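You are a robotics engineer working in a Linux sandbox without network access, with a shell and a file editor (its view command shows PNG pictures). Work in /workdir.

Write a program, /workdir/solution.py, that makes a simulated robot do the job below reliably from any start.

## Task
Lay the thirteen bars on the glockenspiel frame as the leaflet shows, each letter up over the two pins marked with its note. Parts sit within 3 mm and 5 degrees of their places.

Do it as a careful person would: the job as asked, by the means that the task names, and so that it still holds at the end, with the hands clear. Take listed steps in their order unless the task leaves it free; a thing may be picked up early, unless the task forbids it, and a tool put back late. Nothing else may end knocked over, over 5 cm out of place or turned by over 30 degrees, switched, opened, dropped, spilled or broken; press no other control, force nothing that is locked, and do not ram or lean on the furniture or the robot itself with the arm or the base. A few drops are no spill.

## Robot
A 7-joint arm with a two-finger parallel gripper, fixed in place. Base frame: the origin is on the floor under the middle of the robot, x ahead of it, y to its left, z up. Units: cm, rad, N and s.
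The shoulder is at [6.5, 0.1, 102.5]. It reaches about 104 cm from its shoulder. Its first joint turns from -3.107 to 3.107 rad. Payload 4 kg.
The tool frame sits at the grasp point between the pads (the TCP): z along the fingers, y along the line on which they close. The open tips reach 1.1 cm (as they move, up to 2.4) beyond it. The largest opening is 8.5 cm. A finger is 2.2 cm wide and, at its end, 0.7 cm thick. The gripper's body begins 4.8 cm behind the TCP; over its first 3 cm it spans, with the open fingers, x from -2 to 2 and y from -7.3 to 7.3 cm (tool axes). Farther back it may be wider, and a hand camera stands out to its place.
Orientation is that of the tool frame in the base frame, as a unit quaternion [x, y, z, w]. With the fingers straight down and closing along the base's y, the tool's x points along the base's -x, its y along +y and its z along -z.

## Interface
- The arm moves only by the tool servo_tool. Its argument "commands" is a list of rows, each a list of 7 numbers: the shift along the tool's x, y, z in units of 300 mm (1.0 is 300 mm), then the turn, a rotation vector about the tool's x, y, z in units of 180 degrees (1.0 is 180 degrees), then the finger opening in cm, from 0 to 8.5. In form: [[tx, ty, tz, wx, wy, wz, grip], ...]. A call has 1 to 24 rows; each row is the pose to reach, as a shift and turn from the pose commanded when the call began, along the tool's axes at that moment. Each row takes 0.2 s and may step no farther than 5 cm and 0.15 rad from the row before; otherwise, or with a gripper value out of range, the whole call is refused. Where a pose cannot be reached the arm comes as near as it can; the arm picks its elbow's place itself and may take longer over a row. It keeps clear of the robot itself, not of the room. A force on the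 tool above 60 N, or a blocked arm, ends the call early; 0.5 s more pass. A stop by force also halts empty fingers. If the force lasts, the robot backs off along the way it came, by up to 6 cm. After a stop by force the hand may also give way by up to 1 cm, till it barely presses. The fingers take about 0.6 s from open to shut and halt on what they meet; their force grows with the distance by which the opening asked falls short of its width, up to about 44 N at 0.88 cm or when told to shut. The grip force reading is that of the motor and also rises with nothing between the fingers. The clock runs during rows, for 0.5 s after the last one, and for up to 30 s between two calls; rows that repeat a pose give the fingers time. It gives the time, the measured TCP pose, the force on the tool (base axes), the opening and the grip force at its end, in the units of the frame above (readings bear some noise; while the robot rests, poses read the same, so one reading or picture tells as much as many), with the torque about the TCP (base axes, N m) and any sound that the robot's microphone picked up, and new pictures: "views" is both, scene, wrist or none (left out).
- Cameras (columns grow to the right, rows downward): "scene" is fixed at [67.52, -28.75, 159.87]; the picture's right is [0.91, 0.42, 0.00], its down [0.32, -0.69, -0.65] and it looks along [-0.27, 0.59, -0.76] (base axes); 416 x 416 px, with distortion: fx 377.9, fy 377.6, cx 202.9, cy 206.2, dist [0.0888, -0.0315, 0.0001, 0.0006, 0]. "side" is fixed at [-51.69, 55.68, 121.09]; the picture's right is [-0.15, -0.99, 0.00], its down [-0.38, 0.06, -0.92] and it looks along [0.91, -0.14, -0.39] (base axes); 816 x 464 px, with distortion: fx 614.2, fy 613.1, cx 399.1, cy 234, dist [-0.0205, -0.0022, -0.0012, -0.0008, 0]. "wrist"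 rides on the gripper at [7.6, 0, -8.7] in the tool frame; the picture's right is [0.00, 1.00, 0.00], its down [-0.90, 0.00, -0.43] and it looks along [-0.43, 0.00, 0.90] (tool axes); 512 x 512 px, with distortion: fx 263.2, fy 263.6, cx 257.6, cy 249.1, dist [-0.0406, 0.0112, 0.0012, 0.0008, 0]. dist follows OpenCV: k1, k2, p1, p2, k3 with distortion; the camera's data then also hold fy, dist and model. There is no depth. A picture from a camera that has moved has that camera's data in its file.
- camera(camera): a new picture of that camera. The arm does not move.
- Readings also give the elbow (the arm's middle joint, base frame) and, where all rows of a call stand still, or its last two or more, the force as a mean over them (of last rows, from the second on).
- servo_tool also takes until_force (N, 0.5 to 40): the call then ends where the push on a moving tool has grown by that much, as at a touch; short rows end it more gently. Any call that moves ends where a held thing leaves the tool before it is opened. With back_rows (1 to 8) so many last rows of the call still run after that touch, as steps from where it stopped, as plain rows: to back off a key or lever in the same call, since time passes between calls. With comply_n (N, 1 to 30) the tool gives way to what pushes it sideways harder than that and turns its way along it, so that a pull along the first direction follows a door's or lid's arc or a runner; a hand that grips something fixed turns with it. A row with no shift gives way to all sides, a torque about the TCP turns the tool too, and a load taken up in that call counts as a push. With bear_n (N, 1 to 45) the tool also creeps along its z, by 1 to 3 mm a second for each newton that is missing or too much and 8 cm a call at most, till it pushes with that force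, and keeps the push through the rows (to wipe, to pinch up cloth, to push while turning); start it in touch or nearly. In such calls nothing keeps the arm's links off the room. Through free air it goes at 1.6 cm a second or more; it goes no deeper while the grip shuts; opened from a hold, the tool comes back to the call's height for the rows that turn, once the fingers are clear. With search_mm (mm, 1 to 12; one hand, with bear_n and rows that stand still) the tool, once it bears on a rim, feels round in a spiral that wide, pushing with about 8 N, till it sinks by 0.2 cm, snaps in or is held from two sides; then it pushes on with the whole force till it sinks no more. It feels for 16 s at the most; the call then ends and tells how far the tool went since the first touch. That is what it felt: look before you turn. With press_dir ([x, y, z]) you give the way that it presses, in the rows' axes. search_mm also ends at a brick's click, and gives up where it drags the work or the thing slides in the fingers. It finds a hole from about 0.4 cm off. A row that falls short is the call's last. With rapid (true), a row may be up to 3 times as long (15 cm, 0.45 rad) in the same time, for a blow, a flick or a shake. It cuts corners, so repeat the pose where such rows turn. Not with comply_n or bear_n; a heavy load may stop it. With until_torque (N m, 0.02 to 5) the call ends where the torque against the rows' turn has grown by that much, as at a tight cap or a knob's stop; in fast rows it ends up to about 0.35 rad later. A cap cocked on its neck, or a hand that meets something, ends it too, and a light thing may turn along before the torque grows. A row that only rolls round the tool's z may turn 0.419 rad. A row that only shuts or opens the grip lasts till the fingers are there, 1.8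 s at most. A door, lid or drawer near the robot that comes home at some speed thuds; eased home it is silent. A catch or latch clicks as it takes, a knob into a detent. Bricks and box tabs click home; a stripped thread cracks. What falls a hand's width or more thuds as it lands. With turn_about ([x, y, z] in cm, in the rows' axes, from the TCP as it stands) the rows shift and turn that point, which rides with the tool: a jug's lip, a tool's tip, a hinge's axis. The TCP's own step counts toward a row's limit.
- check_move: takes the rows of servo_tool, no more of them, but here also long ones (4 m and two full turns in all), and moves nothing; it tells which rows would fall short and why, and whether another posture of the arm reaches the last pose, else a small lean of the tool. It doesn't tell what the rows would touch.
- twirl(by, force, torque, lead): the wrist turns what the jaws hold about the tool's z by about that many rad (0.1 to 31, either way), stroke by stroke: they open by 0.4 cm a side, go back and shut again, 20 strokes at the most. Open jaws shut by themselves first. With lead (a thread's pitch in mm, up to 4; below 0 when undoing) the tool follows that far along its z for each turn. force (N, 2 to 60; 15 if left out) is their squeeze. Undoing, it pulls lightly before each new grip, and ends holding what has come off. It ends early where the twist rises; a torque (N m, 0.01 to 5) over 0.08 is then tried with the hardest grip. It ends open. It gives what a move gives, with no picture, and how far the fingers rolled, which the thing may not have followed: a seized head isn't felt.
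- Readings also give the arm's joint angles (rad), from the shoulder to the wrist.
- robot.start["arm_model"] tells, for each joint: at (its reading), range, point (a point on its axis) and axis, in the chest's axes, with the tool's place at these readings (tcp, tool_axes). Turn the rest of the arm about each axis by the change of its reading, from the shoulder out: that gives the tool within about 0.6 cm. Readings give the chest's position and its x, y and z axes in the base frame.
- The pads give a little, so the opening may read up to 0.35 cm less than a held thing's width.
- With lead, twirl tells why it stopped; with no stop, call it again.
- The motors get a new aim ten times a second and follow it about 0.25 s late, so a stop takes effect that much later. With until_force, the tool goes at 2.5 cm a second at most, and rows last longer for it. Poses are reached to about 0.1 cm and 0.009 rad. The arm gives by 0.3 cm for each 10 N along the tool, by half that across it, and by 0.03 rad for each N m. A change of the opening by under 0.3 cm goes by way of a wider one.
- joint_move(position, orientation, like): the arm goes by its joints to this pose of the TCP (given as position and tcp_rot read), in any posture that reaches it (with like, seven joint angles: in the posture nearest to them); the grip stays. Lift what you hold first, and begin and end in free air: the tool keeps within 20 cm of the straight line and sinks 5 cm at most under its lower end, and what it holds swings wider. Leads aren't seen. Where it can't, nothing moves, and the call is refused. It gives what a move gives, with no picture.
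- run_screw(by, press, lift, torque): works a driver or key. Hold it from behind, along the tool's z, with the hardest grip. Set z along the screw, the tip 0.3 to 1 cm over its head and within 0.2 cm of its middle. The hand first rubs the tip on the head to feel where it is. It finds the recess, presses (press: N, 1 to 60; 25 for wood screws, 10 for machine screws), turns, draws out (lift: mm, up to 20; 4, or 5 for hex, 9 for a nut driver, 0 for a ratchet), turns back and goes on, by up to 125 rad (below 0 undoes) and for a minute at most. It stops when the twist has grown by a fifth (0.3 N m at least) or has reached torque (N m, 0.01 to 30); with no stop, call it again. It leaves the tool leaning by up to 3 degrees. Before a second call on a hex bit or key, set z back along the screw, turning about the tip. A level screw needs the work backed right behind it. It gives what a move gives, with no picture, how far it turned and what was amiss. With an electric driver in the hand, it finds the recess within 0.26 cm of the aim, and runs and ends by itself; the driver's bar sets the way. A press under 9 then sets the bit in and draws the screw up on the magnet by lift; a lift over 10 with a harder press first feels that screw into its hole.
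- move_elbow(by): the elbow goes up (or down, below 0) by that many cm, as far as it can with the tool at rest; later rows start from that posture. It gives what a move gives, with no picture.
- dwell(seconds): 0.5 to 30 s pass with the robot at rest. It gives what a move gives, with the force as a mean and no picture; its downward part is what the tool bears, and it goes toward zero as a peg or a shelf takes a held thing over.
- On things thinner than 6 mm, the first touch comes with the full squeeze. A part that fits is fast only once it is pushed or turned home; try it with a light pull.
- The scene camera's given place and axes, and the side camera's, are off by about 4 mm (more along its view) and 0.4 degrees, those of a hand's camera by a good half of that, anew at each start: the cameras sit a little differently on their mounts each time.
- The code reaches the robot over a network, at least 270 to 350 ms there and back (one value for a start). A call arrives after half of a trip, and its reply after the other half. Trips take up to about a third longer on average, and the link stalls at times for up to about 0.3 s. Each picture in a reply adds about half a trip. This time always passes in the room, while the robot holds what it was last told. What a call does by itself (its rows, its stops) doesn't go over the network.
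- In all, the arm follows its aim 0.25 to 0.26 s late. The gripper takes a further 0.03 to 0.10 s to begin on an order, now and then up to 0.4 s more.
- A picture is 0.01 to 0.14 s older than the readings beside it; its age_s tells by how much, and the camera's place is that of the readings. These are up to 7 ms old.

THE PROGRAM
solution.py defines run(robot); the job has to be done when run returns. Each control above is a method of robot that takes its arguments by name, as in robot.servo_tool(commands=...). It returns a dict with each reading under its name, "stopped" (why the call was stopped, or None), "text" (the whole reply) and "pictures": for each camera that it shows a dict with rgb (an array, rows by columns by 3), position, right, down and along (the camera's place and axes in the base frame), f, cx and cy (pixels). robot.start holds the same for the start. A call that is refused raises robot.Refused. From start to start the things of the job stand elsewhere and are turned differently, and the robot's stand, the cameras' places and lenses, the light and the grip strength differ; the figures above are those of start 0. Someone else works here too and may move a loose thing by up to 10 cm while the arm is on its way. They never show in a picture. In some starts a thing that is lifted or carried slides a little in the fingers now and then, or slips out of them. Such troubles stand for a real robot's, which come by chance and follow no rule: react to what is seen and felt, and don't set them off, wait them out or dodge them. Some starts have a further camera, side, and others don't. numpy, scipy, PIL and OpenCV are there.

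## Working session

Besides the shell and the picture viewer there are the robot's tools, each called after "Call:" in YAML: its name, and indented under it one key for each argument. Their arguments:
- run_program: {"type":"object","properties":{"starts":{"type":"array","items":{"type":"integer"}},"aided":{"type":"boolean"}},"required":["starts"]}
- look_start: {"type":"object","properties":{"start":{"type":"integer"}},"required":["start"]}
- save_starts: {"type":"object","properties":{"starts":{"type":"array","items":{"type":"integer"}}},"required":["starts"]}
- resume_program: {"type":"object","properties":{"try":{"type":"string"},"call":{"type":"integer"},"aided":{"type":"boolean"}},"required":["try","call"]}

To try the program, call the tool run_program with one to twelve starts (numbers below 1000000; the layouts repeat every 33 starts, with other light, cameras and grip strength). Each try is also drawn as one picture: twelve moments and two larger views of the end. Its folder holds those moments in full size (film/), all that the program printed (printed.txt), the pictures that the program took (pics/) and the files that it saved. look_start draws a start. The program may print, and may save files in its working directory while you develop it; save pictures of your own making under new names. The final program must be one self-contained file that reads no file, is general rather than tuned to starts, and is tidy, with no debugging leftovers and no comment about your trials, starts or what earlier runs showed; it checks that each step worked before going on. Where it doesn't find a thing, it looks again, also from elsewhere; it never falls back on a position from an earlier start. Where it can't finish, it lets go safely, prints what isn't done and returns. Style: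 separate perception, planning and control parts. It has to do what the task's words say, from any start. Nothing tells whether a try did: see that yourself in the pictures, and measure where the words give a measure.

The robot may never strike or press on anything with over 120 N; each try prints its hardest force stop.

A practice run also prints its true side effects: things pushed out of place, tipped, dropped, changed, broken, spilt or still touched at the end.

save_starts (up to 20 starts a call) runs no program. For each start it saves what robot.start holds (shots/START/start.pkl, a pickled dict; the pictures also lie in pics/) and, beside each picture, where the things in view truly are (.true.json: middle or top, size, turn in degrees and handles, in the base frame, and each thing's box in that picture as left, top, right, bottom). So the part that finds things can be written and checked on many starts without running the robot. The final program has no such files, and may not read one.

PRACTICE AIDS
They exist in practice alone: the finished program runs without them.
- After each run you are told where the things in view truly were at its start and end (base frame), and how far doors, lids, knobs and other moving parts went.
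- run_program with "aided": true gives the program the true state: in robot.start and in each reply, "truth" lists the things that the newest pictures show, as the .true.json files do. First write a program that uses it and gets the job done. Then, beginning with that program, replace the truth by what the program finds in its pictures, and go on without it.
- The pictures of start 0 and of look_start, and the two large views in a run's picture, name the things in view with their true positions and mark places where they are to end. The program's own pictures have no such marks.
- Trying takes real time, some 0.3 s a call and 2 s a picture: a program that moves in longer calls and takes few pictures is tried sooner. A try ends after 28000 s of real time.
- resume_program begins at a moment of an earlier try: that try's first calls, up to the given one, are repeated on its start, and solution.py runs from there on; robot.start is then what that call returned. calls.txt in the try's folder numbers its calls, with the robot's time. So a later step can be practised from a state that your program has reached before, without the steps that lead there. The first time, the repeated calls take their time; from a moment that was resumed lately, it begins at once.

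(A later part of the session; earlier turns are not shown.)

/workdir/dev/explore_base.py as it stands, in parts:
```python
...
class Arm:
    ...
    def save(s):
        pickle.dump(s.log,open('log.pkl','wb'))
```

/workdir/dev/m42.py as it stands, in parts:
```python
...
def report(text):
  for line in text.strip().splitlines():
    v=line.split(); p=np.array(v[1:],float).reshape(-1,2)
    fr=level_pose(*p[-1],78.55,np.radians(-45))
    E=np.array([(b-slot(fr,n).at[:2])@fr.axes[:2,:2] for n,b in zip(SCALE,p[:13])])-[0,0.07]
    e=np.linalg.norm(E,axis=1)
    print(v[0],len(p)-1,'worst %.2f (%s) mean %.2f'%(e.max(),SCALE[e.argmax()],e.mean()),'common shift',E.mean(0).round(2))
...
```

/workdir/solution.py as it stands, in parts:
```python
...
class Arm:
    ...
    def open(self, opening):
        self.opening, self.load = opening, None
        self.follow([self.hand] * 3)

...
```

```bash
cd /workdir && cat > dev/m43.py <<'E'
from m42 import report
report("""
792016 38.2 52.7 47.3 59.8 40.4 50.9 49.2 57.4 42.8 49.0 44.9 47.1 52.9 53.1 47.1 45.2 54.9 50.7 49.4 43.2 56.8 48.5 51.7 41.4 53.7 39.4 49.5 49.5
809542 38.1 52.9 47.1 59.8 40.2 51.0 49.0 57.4 42.5 49.3 44.6 47.3 52.8 53.2 46.9 45.5 54.6 51.0 49.1 43.4 56.6 48.6 51.2 41.5 53.4 39.6 49.3 49.7
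827066 23.8 52.9 33.0 60.0 26.1 51.1 34.9 57.6 28.3 49.2 30.6 47.2 38.6 53.3 32.7 45.4 40.4 51.0 35.0 43.6 42.4 48.7 37.1 41.7 39.3 39.5 35.1 49.7
844590 34.6 56.2 43.6 63.4 36.7 54.5 45.6 61.1 39.1 52.6 41.2 50.8 49.3 56.8 43.3 48.8 51.1 54.6 45.6 47.0 53.1 52.2 47.9 45.2 50.1 43.0 45.8 53.2
862114 34.6 56.3 43.6 63.3 36.8 54.5 45.6 61.1 39.1 52.7 41.2 50.7 49.2 56.6 43.5 48.8 51.2 54.2 45.6 46.9 53.2 52.1 47.9 45.1 50.0 43.0 45.8 53.2
879639 41.6 56.3 50.9 63.2 43.9 54.5 52.7 61.0 46.1 52.6 48.2 50.7 56.3 56.6 50.5 48.9 58.2 54.4 52.9 46.9 60.2 52.0 54.8 45.0 57.3 43.0 52.9 53.1
897163 38.0 45.7 47.1 52.8 40.3 43.9 49.0 50.4 42.7 42.0 44.7 40.1 52.8 46.0 47.0 38.2 54.6 43.8 49.2 36.4 56.7 41.6 51.5 34.4 53.7 32.4 49.4 42.6
914687 34.5 56.3 43.7 63.4 36.7 54.5 45.6 61.0 39.0 52.7 41.2 50.7 49.2 56.5 43.3 48.8 51.1 54.4 45.6 46.9 53.2 52.1 47.9 44.9 50.0 42.9 45.8 53.1
932211 45.2 45.7 54.3 52.7 47.5 43.8 56.3 50.3 49.9 41.9 51.8 40.0 59.9 46.1 54.2 38.0 62.0 43.7 56.3 36.3 63.8 41.4 58.6 34.5 60.8 32.3 56.5 42.5
949737 34.7 56.3 43.8 63.3 36.9 54.5 45.6 60.9 39.1 52.7 41.3 50.7 49.3 56.6 43.5 48.8 51.2 54.4 45.8 46.9 53.2 52.0 47.9 45.0 50.2 42.9 45.9 53.1
967261 45.3 52.7 54.3 59.8 47.5 50.8 56.3 57.4 49.9 49.0 51.9 47.2 59.9 53.1 54.1 45.3 61.7 50.9 56.4 43.5 63.7 48.6 58.6 41.5 60.8 39.5 56.5 49.6
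""")
E
cd dev && python3 m43.py; cd ..; head -40 runs/043_start862114/calls.txt; ls runs/043_start862114/pics | grep png | head -40; sed -n 1235,1499p solution.py
```

```text
792016 13 worst 0.18 (D) mean 0.10 common shift [-0.05  0.05]
809542 13 worst 0.22 (B) mean 0.14 common shift [-0.05 -0.01]
827066 13 worst 0.18 (C#) mean 0.13 common shift [-0.05  0.07]
844590 13 worst 0.18 (G#) mean 0.12 common shift [-0.03  0.03]
862114 13 worst 0.24 (G#) mean 0.10 common shift [0.03 0.  ]
879639 13 worst 0.21 (B) mean 0.14 common shift [-0.04  0.05]
897163 13 worst 0.15 (C#) mean 0.10 common shift [-0.03 -0.04]
914687 13 worst 0.20 (A#) mean 0.14 common shift [-0.05  0.03]
932211 13 worst 0.17 (G#) mean 0.12 common shift [0.01 0.03]
949737 13 worst 0.20 (E) mean 0.11 common shift [-0.04  0.04]
967261 13 worst 0.16 (A) mean 0.09 common shift [-0.02  0.03]
1 9.9 s servo_tool
2 13.2 s servo_tool
3 16.2 s servo_tool
4 19.2 s servo_tool
5 22.2 s servo_tool
6 26.2 s servo_tool
7 28.0 s servo_tool
8 30.1 s servo_tool
9 38.8 s servo_tool
10 40.6 s servo_tool
11 42.9 s servo_tool
12 48.2 s servo_tool
13 49.7 s servo_tool
14 52.2 s servo_tool
15 54.0 s servo_tool
16 55.5 s servo_tool
17 56.5 s servo_tool
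18 58.4 s servo_tool
19 60.6 s servo_tool
20 63.9 s servo_tool
21 66.3 s servo_tool
22 68.9 s servo_tool
23 77.6 s servo_tool
24 79.1 s servo_tool
25 81.7 s servo_tool
26 83.6 s servo_tool
27 85.1 s servo_tool
28 88.9 s servo_tool
29 90.4 s servo_tool
30 91.5 s servo_tool
31 93.8 s servo_tool
32 95.2 s servo_tool
33 96.5 s servo_tool
34 98.1 s servo_tool
35 102.5 s servo_tool
36 104.0 s servo_tool
37 106.5 s servo_tool
38 108.3 s servo_tool
39 109.8 s servo_tool
40 113.9 s servo_tool
000_scene.png
000_side.png
000_wrist.png
001_wrist.png
003_wrist.png
004_wrist.png
006_wrist.png
007_wrist.png
009_wrist.png
010_wrist.png
012_wrist.png
013_wrist.png
015_wrist.png
016_wrist.png
017_wrist.png
024_wrist.png
025_wrist.png
026_wrist.png
028_wrist.png
029_wrist.png
031_wrist.png
032_wrist.png
039_wrist.png
047_wrist.png
048_wrist.png
055_wrist.png
061_wrist.png
063_wrist.png
069_wrist.png
077_wrist.png
079_wrist.png
085_wrist.png
092_wrist.png
093_wrist.png
099_wrist.png
105_wrist.png
106_wrist.png
112_wrist.png
117_wrist.png
122_wrist.png
        bars = find_bars(views, plane, self.frame, expected, self.unknown_notes() if thorough else [], thorough)
        frame_in_doubt = any(bar.note in self.laid or covers(self.frame, BOARD_HALF_SIZE + 3, bar.pose.at)
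                             for bar in bars if not is_seated(bar, self.frame))
        if frame_in_doubt and not self.track_frame(views[0], *bars):
            self.refind_frame()
        for bar in bars:
            self.record(bar)

    def search(self, note):
        """Looks for a bar where it was last, or else on the bar rests, and then all along the desk."""
        places = [self.frame.outer([x, y, 0]) for x in (0, -22, 22, -42, 42) for y in (-13, 0)]
        if note in self.last_place:
            last = self.last_place[note]
            places = [last] + sorted(places, key=lambda place: np.linalg.norm(place - last))
        else:
            places = self.rests + places
        for place in places:
            if self.arm.reply["clock"] > TIME_LIMIT:
                raise OutOfTime("the search has taken too long")
            with reporting(f"looking for {note}"):
                self.inspect(place, thorough=True)
            if note not in self.unknown_notes():
                return True
        return False

    def bare_place(self, bar):
        """A place on the desk, in front of the frame if that is free, with room to turn a bar."""
        plane = staging_place(self.frame)
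        self.arm.opening = WIDE_OPEN
        views = [self.look_from(self.planner.viewpoint(plane.outer([x, -2, 0]), self.ahead, 13)) for x in (-3, 3)]
        place, bareness = find_bare_desk(views, plane, (10, 4), self.frame, bar, self.known_bars(but=bar.note))
        if bareness < 0.5:
            raise Setback("there is no bare place on the desk")
        return Pose(place, plane.axes)

    # ---- handling a bar ----

    def look_closely(self, note, hand):
        """Looks at a bar from just over it.  Returns how it has moved since it was last seen."""
        bar = self.loose[note]
        view = self.look_from(at_height(hand, max(bar.pose.at[2] + 4, self.desk + 5)))
        if bar.letter_score > LEGIBLE and bar.pose.axes[2, 2] > 0.9:
            seen = follow_bar([view], note, bar.pose, LEVEL_SPREAD)
        else:
            outline = fit_bar([view], bar.pose, LENGTH[note], LEVEL_SPREAD)
            seen = replace(bar, pose=outline.pose) if outline.score > FAINT_OUTLINE else None
        if seen is None or np.linalg.norm(seen.pose.at - bar.pose.at) > 1.0:
            raise Setback("the bar is not where it was")
        self.loose[note] = seen
        return seen.pose @ bar.pose.inverse()

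    def read_closely(self, note):
        """Looks from just over it at a bar that has shown no letter.  Returns whether it shows one there."""
        self.arm.opening = BAR_WIDTH + 1.2
        self.look_closely(note, self.planner.over(self.loose[note]))
        bar = self.loose[note]
        for named in name_bars([self.arm.view()], [outline_of(bar)], self.frame, []):
            self.lose_sight_of(note, bar.pose.at)
            self.record(named)
            return True
        return False

    def pick(self, note, grasp):
        """Takes a bar and lifts it.  Returns the bar's pose in the hand."""
        self.arm.opening = BAR_WIDTH + 1.2
        hand = self.look_closely(note, grasp.hand) @ grasp.hand
        self.arm.opening = grasp.opening
        self.failed[note].append(grasp)
        on_desk = hand.at[2] < self.desk + MAT_HEIGHT - 0.1       # where taller things may stand beside it
        self.arm.move(hand.shifted((4.5 if on_desk else 2.2) * UP), step=1.5)
        if self.arm.feel(hand) > grasp.spare + 0.1:
            raise Setback("the fingers met something beside the bar")
        self.arm.shut_on(grasp.width)
        self.failed[note].clear()
        self.taken_at = self.arm.hand
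        held = self.arm.hand.inverse() @ self.loose.pop(note).pose
        self.arm.rise(self.carry_height)
        return held

    def place(self, note, held):
        """Carries a bar to its pins, lowers it over them and lets go."""
        hover = (PIN_HEIGHT + 1.2) * UP
        for _ in range(5):
            view = self.look_from(slot(self.frame, note).shifted(hover) @ held.inverse())
            seen = follow_bar([view], note, self.arm.hand @ held, (0.2, 0.08, 0.2, 0.005, 0.04, 0.008))
            if seen is None:
                raise Setback("the bar does not sit in the fingers as it should")
            held = self.arm.hand.inverse() @ seen.pose
            if not self.track_frame(view, seen):
                self.refind_frame()
                continue
            seat = slot(self.frame, note) @ held.inverse()
            if np.linalg.norm((seat.at - self.arm.hand.at)[:2]) > 1.0:
                continue
            for _ in range(3):
                self.arm.move(seat.shifted((PIN_HEIGHT + 0.4) * UP), step=1.0)
                if np.linalg.norm((seat.at - self.arm.hand.at)[:2]) < 0.08:
                    break
            release = at_height(seat, max(seat.at[2] + 0.1, self.frame.at[2] + 0.05 + corner_drop(seat)))
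            short = self.arm.feel(release.shifted(finger_room(self.frame, note, self.laid)), step=0.25)
            if short < 0.2 or self.arm.hand.at[2] - seat.at[2] < PIN_HEIGHT - 0.5:
                self.arm.open(BAR_WIDTH + 0.25)
                self.arm.rise(self.frame.at[2] + 3)
                self.laid.add(note)
                return
            self.arm.move(seat.shifted(hover), step=1.0)
        raise Setback("the bar does not go over its pins")

    def check_seats(self, notes, viewpoint):
        """Looks whether laid bars lie on their pins; those that do not will be searched for."""
        view = self.look_from(viewpoint())
        if not self.track_frame(view):
            self.refind_frame()
            view = self.look_from(viewpoint())
        for note in notes:
            bar = follow_bar([view], note, slot(self.frame, note), (0.15, 0.1, 0.2, 0.02, 0.04, 0.02))
            if bar is None or not is_seated(bar, self.frame):
                self.lose_sight_of(note, slot(self.frame, note).at)

    def set_down(self, hand):
        """Lowers the held bar to a pose, or until it touches, and lets go."""
        self.travel(hand and hand.shifted(2.5 * UP))
        opening = self.arm.reply["finger_gap"] + 1.2
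        self.arm.feel(at_height(hand, max(hand.at[2], self.desk + 0.05 + corner_drop(hand, opening))))
        self.arm.open(opening)
        self.arm.rise(self.carry_height)

    def flip(self, note):
        """Turns over a bar that lies face down on bare desk: up on its end, and down on its back."""
        heading, half = self.planner.flip_heading(self.loose[note]), LENGTH[note] / 2
        if heading is None:
            raise Setback("the hand cannot turn the bar over there")
        self.arm.opening = BAR_WIDTH + 1.2
        self.look_closely(note, Pose(self.loose[note].pose.at, hand_axes(heading)))
        middle = np.r_[self.loose[note].pose.at[:2], self.desk]
        before, after = FLIP_LEANS
        self.arm.move(*(on_corner(middle + height * UP, heading, before) for height in (4, 1)))
        if self.arm.feel(on_corner(middle + 0.05 * UP, heading, before)) > 0.3:
            raise Setback("the fingers met something beside the bar")
        self.arm.shut_on(BAR_WIDTH, squeeze=0.7)
        self.taken_at = None
        self.lose_sight_of(note, middle + turn("z", heading) @ [half, 0, 0])
        self.arm.move(*(on_corner(middle + (half + 1.3) * UP, heading, lean) for lean in (before, 0, after)), step=2.0)
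        self.arm.feel(on_corner(middle + (half - 1.5) * UP, heading, after), force=2.5, step=0.4)
        corner = self.arm.hand.outer([-FINGER_HALF_WIDTH, 0, 0])
        self.arm.move(*flip_arc(corner, heading, half, self.desk), step=0.7)
        self.arm.open(BAR_WIDTH + 1.5)
        self.arm.rise(self.carry_height)

    def drag(self, note):
        """Slides a bar that the fingers cannot get round, by pressing on it."""
        self.failed[note].clear()
        self.arm.opening = BAR_WIDTH + 1.2
        self.look_closely(note, self.planner.over(self.loose[note]))
        hand, way = self.planner.over(self.loose[note]), way_out(self.loose[note], self.frame)
        self.arm.open(0.0)
        self.arm.move(hand.shifted(2.5 * UP))
        self.arm.feel(hand)
        self.arm.follow(self.arm.path([self.arm.hand.shifted(way)], 0.25), bear_n=5)
        self.arm.rise(self.carry_height)
        self.lose_sight_of(note, hand.at + way)

    def rearrange(self, note, grasp):
        """Brings a bar that lies awkwardly a step nearer to lying letter up, the right way round."""
        bar, place = self.loose[note], self.bare_place(self.loose[note])
        local = place.inverse() @ bar.pose
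        if local.axes[2, 2] < -0.98 and abs(local.axes[0, 0]) > 0.96 and (np.abs(local.at) < (6, 2.5, 0.6)).all():
            return self.flip(note)
        hand = self.planner.set_down(bar, self.pick(note, grasp), place)
        self.set_down(hand)
        self.lose_sight_of(note, place.at)

    def let_go(self):
        """Puts back what the hand holds, or else puts it down where it is, and gets the fingers clear."""
        if self.arm.load and self.taken_at:
            with reporting("putting the bar back"):
                self.set_down(self.taken_at)
        if self.arm.load:
            self.arm.feel(at_height(self.arm.hand, self.desk + corner_drop(self.arm.hand, BAR_WIDTH)))
        if self.arm.hand.at[2] < self.carry_height - 2 or self.arm.load:
            self.arm.open(min(self.arm.reply["finger_gap"] + 0.4, WIDE_OPEN))
        self.arm.rise(self.carry_height)

    # ---- the whole job ----

    def advance(self, note):
        """Lays a loose bar on its pins, or else prepares it for that."""
        if self.loose[note].pose.axes[2, 2] < -ON_EDGE and self.read_closely(note):
            return
        grasp = self.planner.grasp(self.loose[note], self.frame, self.known_bars(but=note), self.failed[note])
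        if grasp is None or len(self.failed[note]) >= 3:
            return self.drag(note)
        if not grasp.direct:
            return self.rearrange(note, grasp)
        self.place(note, self.pick(note, grasp))
        self.check_seats([note], lambda: self.planner.viewpoint(slot(self.frame, note).at, self.ahead, 4.5))

    def recover(self, note, setback):
        """Gets the hand free after a setback with a bar, which will then be searched for."""
        print(f"{note}: {setback}")
        maybe_blocked = self.arm.load and covers(self.frame, BOARD_HALF_SIZE, self.arm.hand.at)
        with reporting("letting go"):
            self.let_go()
        self.lose_sight_of(note, self.loose[note].pose.at if note in self.loose else self.arm.hand.at)
        self.untwist()
        if maybe_blocked:
            with reporting("looking at the pins"):
                self.inspect(slot(self.frame, note).at, thorough=True)

    def lay_bars(self):
        """Works through the bars in the leaflet's order, but first through those that lie loose on the frame."""
        steps = dict.fromkeys(SCALE, STEPS_PER_BAR)
        while notes := [note for note in self.unfinished() if steps[note]]:
            note = max(notes, key=lambda note: obstruction(self.last_place.get(note), self.frame))
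            steps[note] -= 1
            if note in self.unknown_notes() and not self.search(note):
                print(f"{note}: the bar is nowhere to be seen")
                steps[note] = 0
            elif note in self.loose:
                try:
                    self.advance(note)
                except Setback as setback:
                    self.recover(note, setback)

    def review(self):
        """Looks over the laid bars once more: each half of the frame from above, and from more sides if in doubt."""
        self.arm.opening = WIDE_OPEN
        for side in (-1, 1):
            notes = [note for note in SCALE if note in self.laid and np.copysign(1, COLUMN[note]) == side]
            self.check_seats(notes, lambda: self.planner.viewpoint(self.frame.outer([5 * side, -1, 0]), self.ahead, 11))
            for note in notes:
                if note in self.unknown_notes():
                    self.inspect(slot(self.frame, note).at, thorough=True)

    def work(self):
        self.rests = [rest for rest in self.find_frame() if self.frame.inner(rest)[1] < FARTHEST_LOOK]
        for rest in self.rests:
            if self.unknown_notes():
                with reporting("looking at a bar rest"):
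                    self.inspect(rest)
        for _ in range(3):
            self.lay_bars()
            with reporting("looking over the frame"):
                self.review()
            if not self.unfinished():
                break

    def withdraw(self):
        if self.frame:
            self.let_go()
            self.arm.rise(self.desk + 15)


def run(robot):
    job = Job(robot)
    try:
        job.work()
    except (Setback, OutOfTime) as reason:
        print("Stopped:", reason)
    with reporting("withdrawing"):
        job.withdraw()
    if job.unfinished():
        print("Not done: these bars are not on their pins:", ", ".join(job.unfinished()))
    else:
        print("All thirteen bars lie on their pins.")
```

View /workdir/runs/043_start862114/film.png

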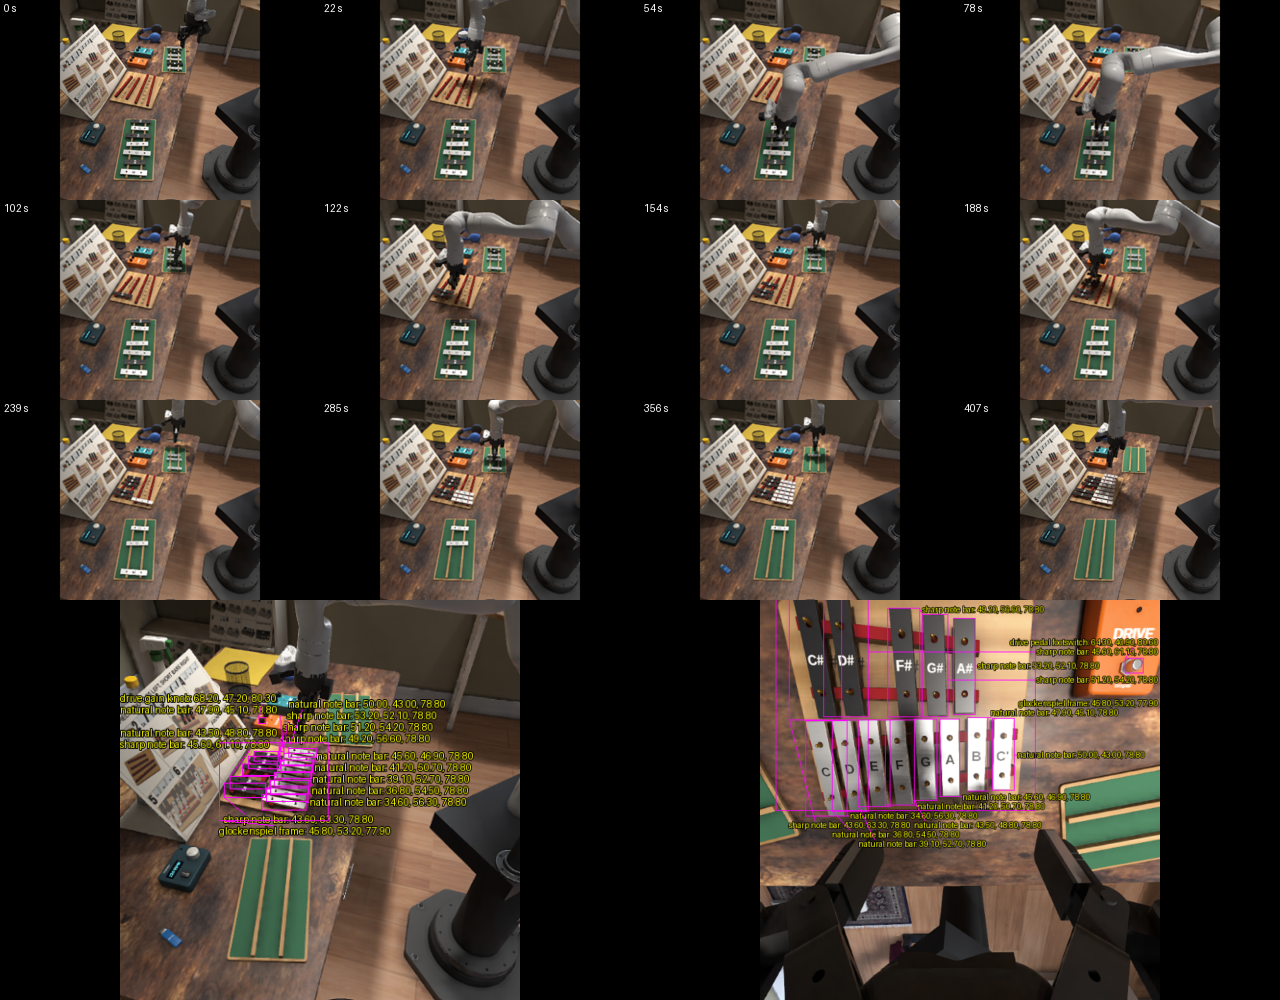

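```bash
cd /workdir && python3 - <<'E'
from PIL import Image
import glob
o=Image.new('RGB',(1536,1024))
for i,n in enumerate((16,17,24,28,32,39)):
    o.paste(Image.open(f'runs/043_start862114/pics/{n:03d}_wrist.png'),(i%3*512,i//3*512))
o.save('dev/slip43.png')
o=Image.new('RGB',(1600,750))
for i,f in enumerate(sorted(glob.glob('runs/043_*/film.png'))):
    o.paste(Image.open(f).crop((760,600,1160,850)),(i%4*400,i//4*250))
o.save('dev/ends43.png')
o=Image.new('RGB',(1600,750))
for i,f in enumerate(sorted(glob.glob('runs/041_*/film.png'))):
    o.paste(Image.open(f).crop((760,600,1160,850)),(i%4*400,i//4*250))
o.save('dev/ends41.png')
E
cmp solution.py dev/final_v7.py && echo unchanged
```

```text
unchanged
```

View /workdir/dev/slip43.png

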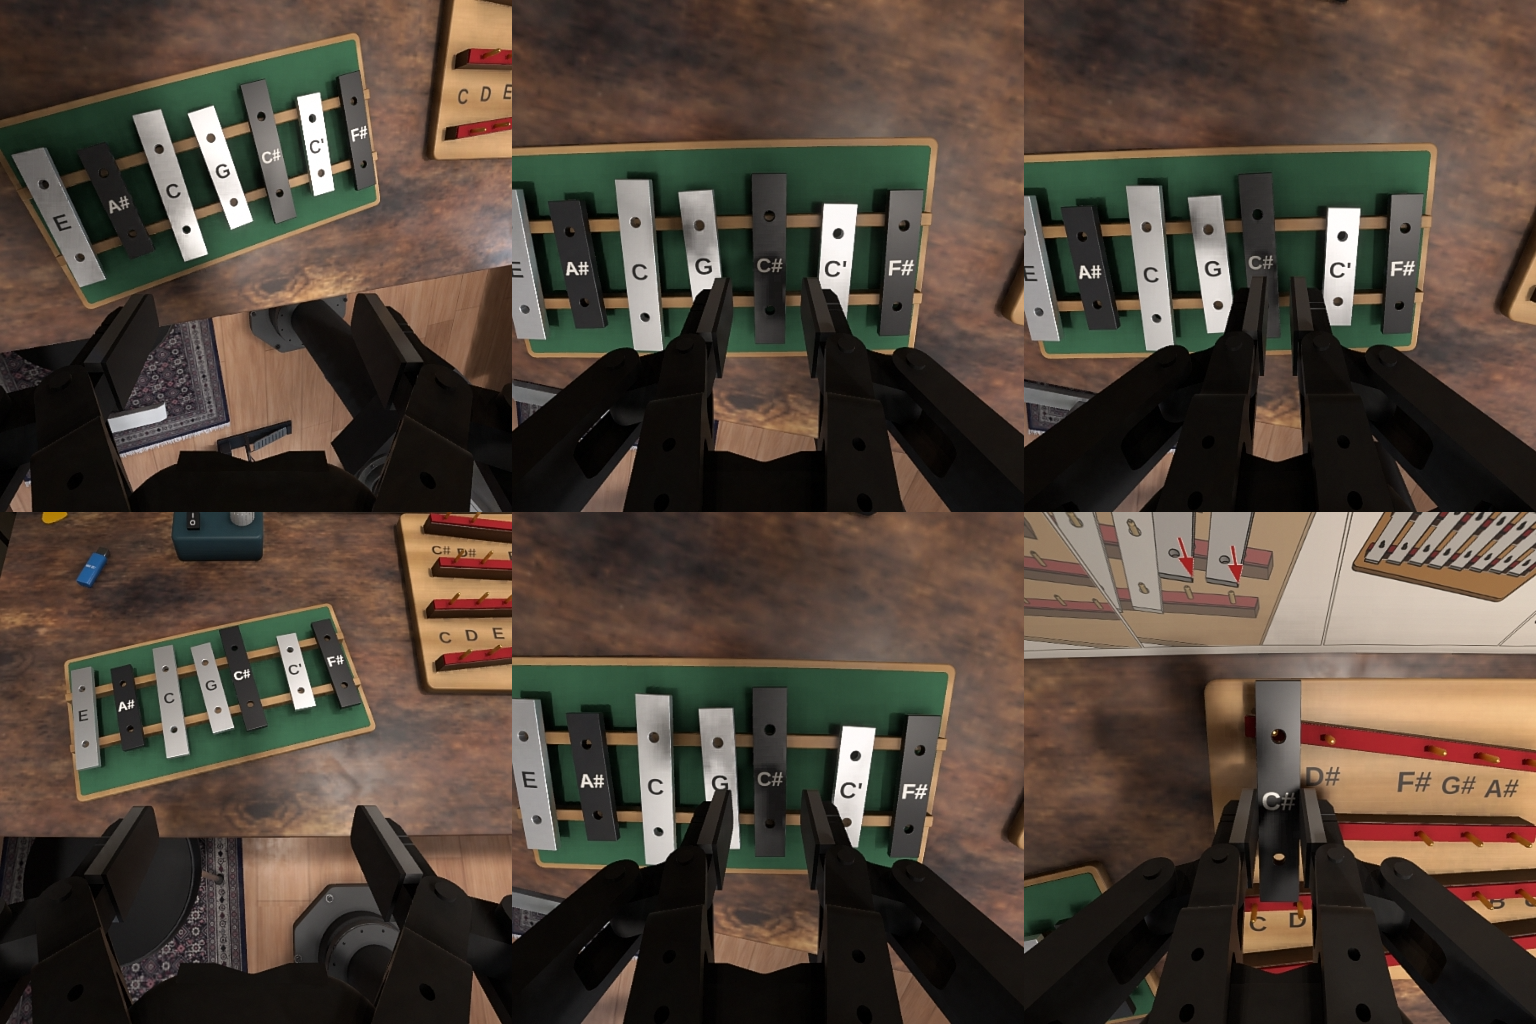

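View /workdir/dev/ends43.png

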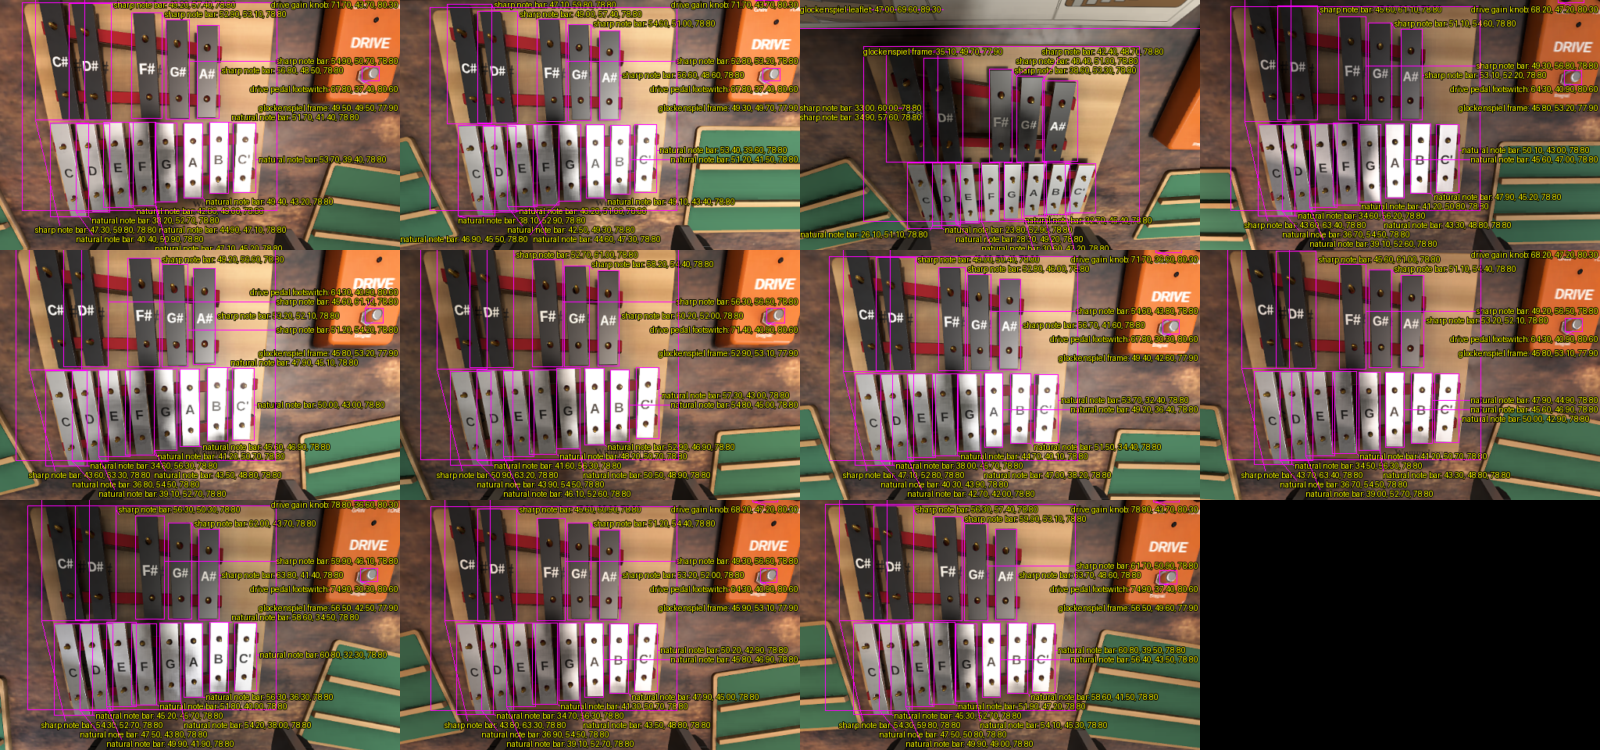

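View /workdir/dev/ends41.png

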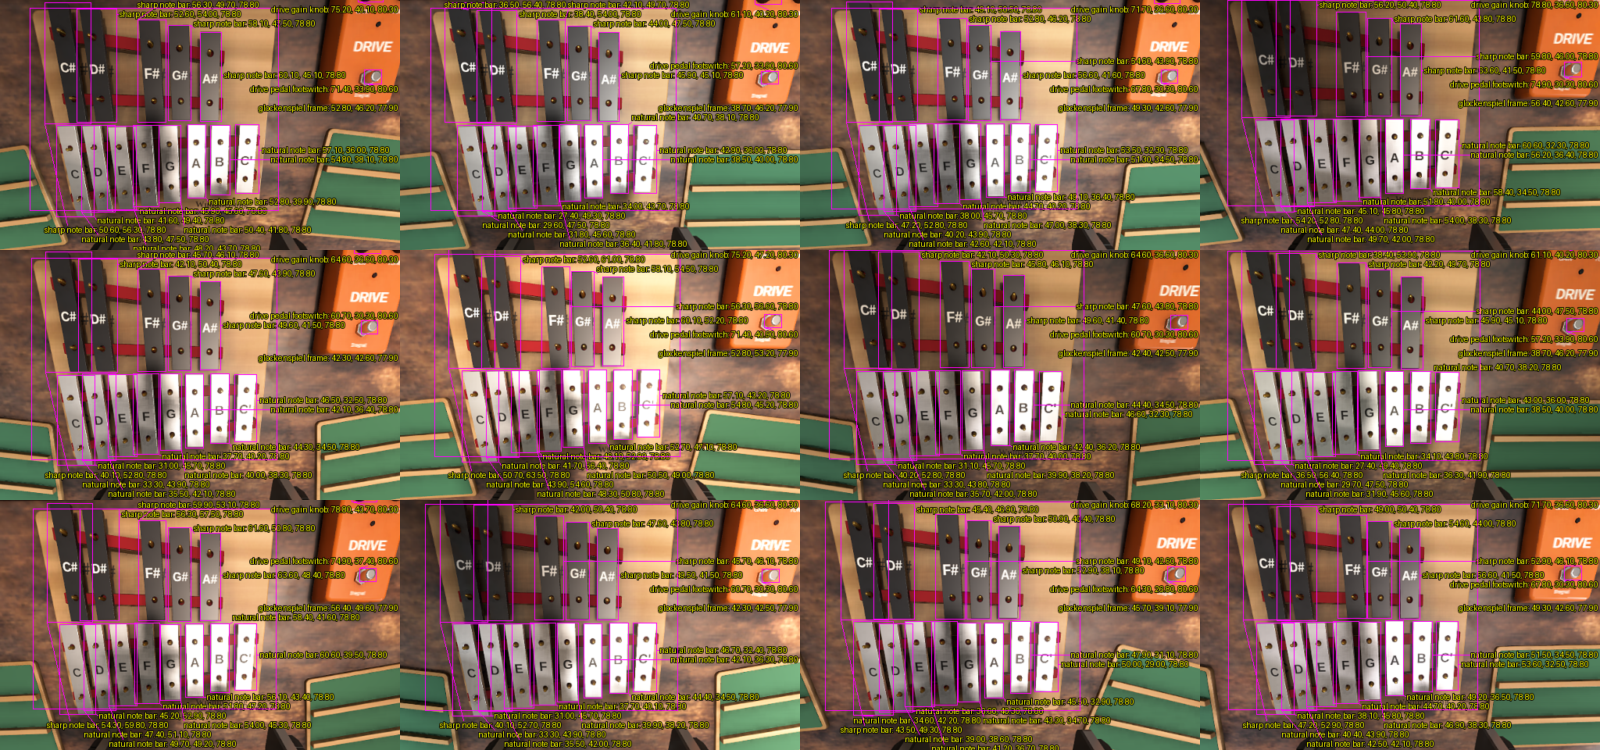

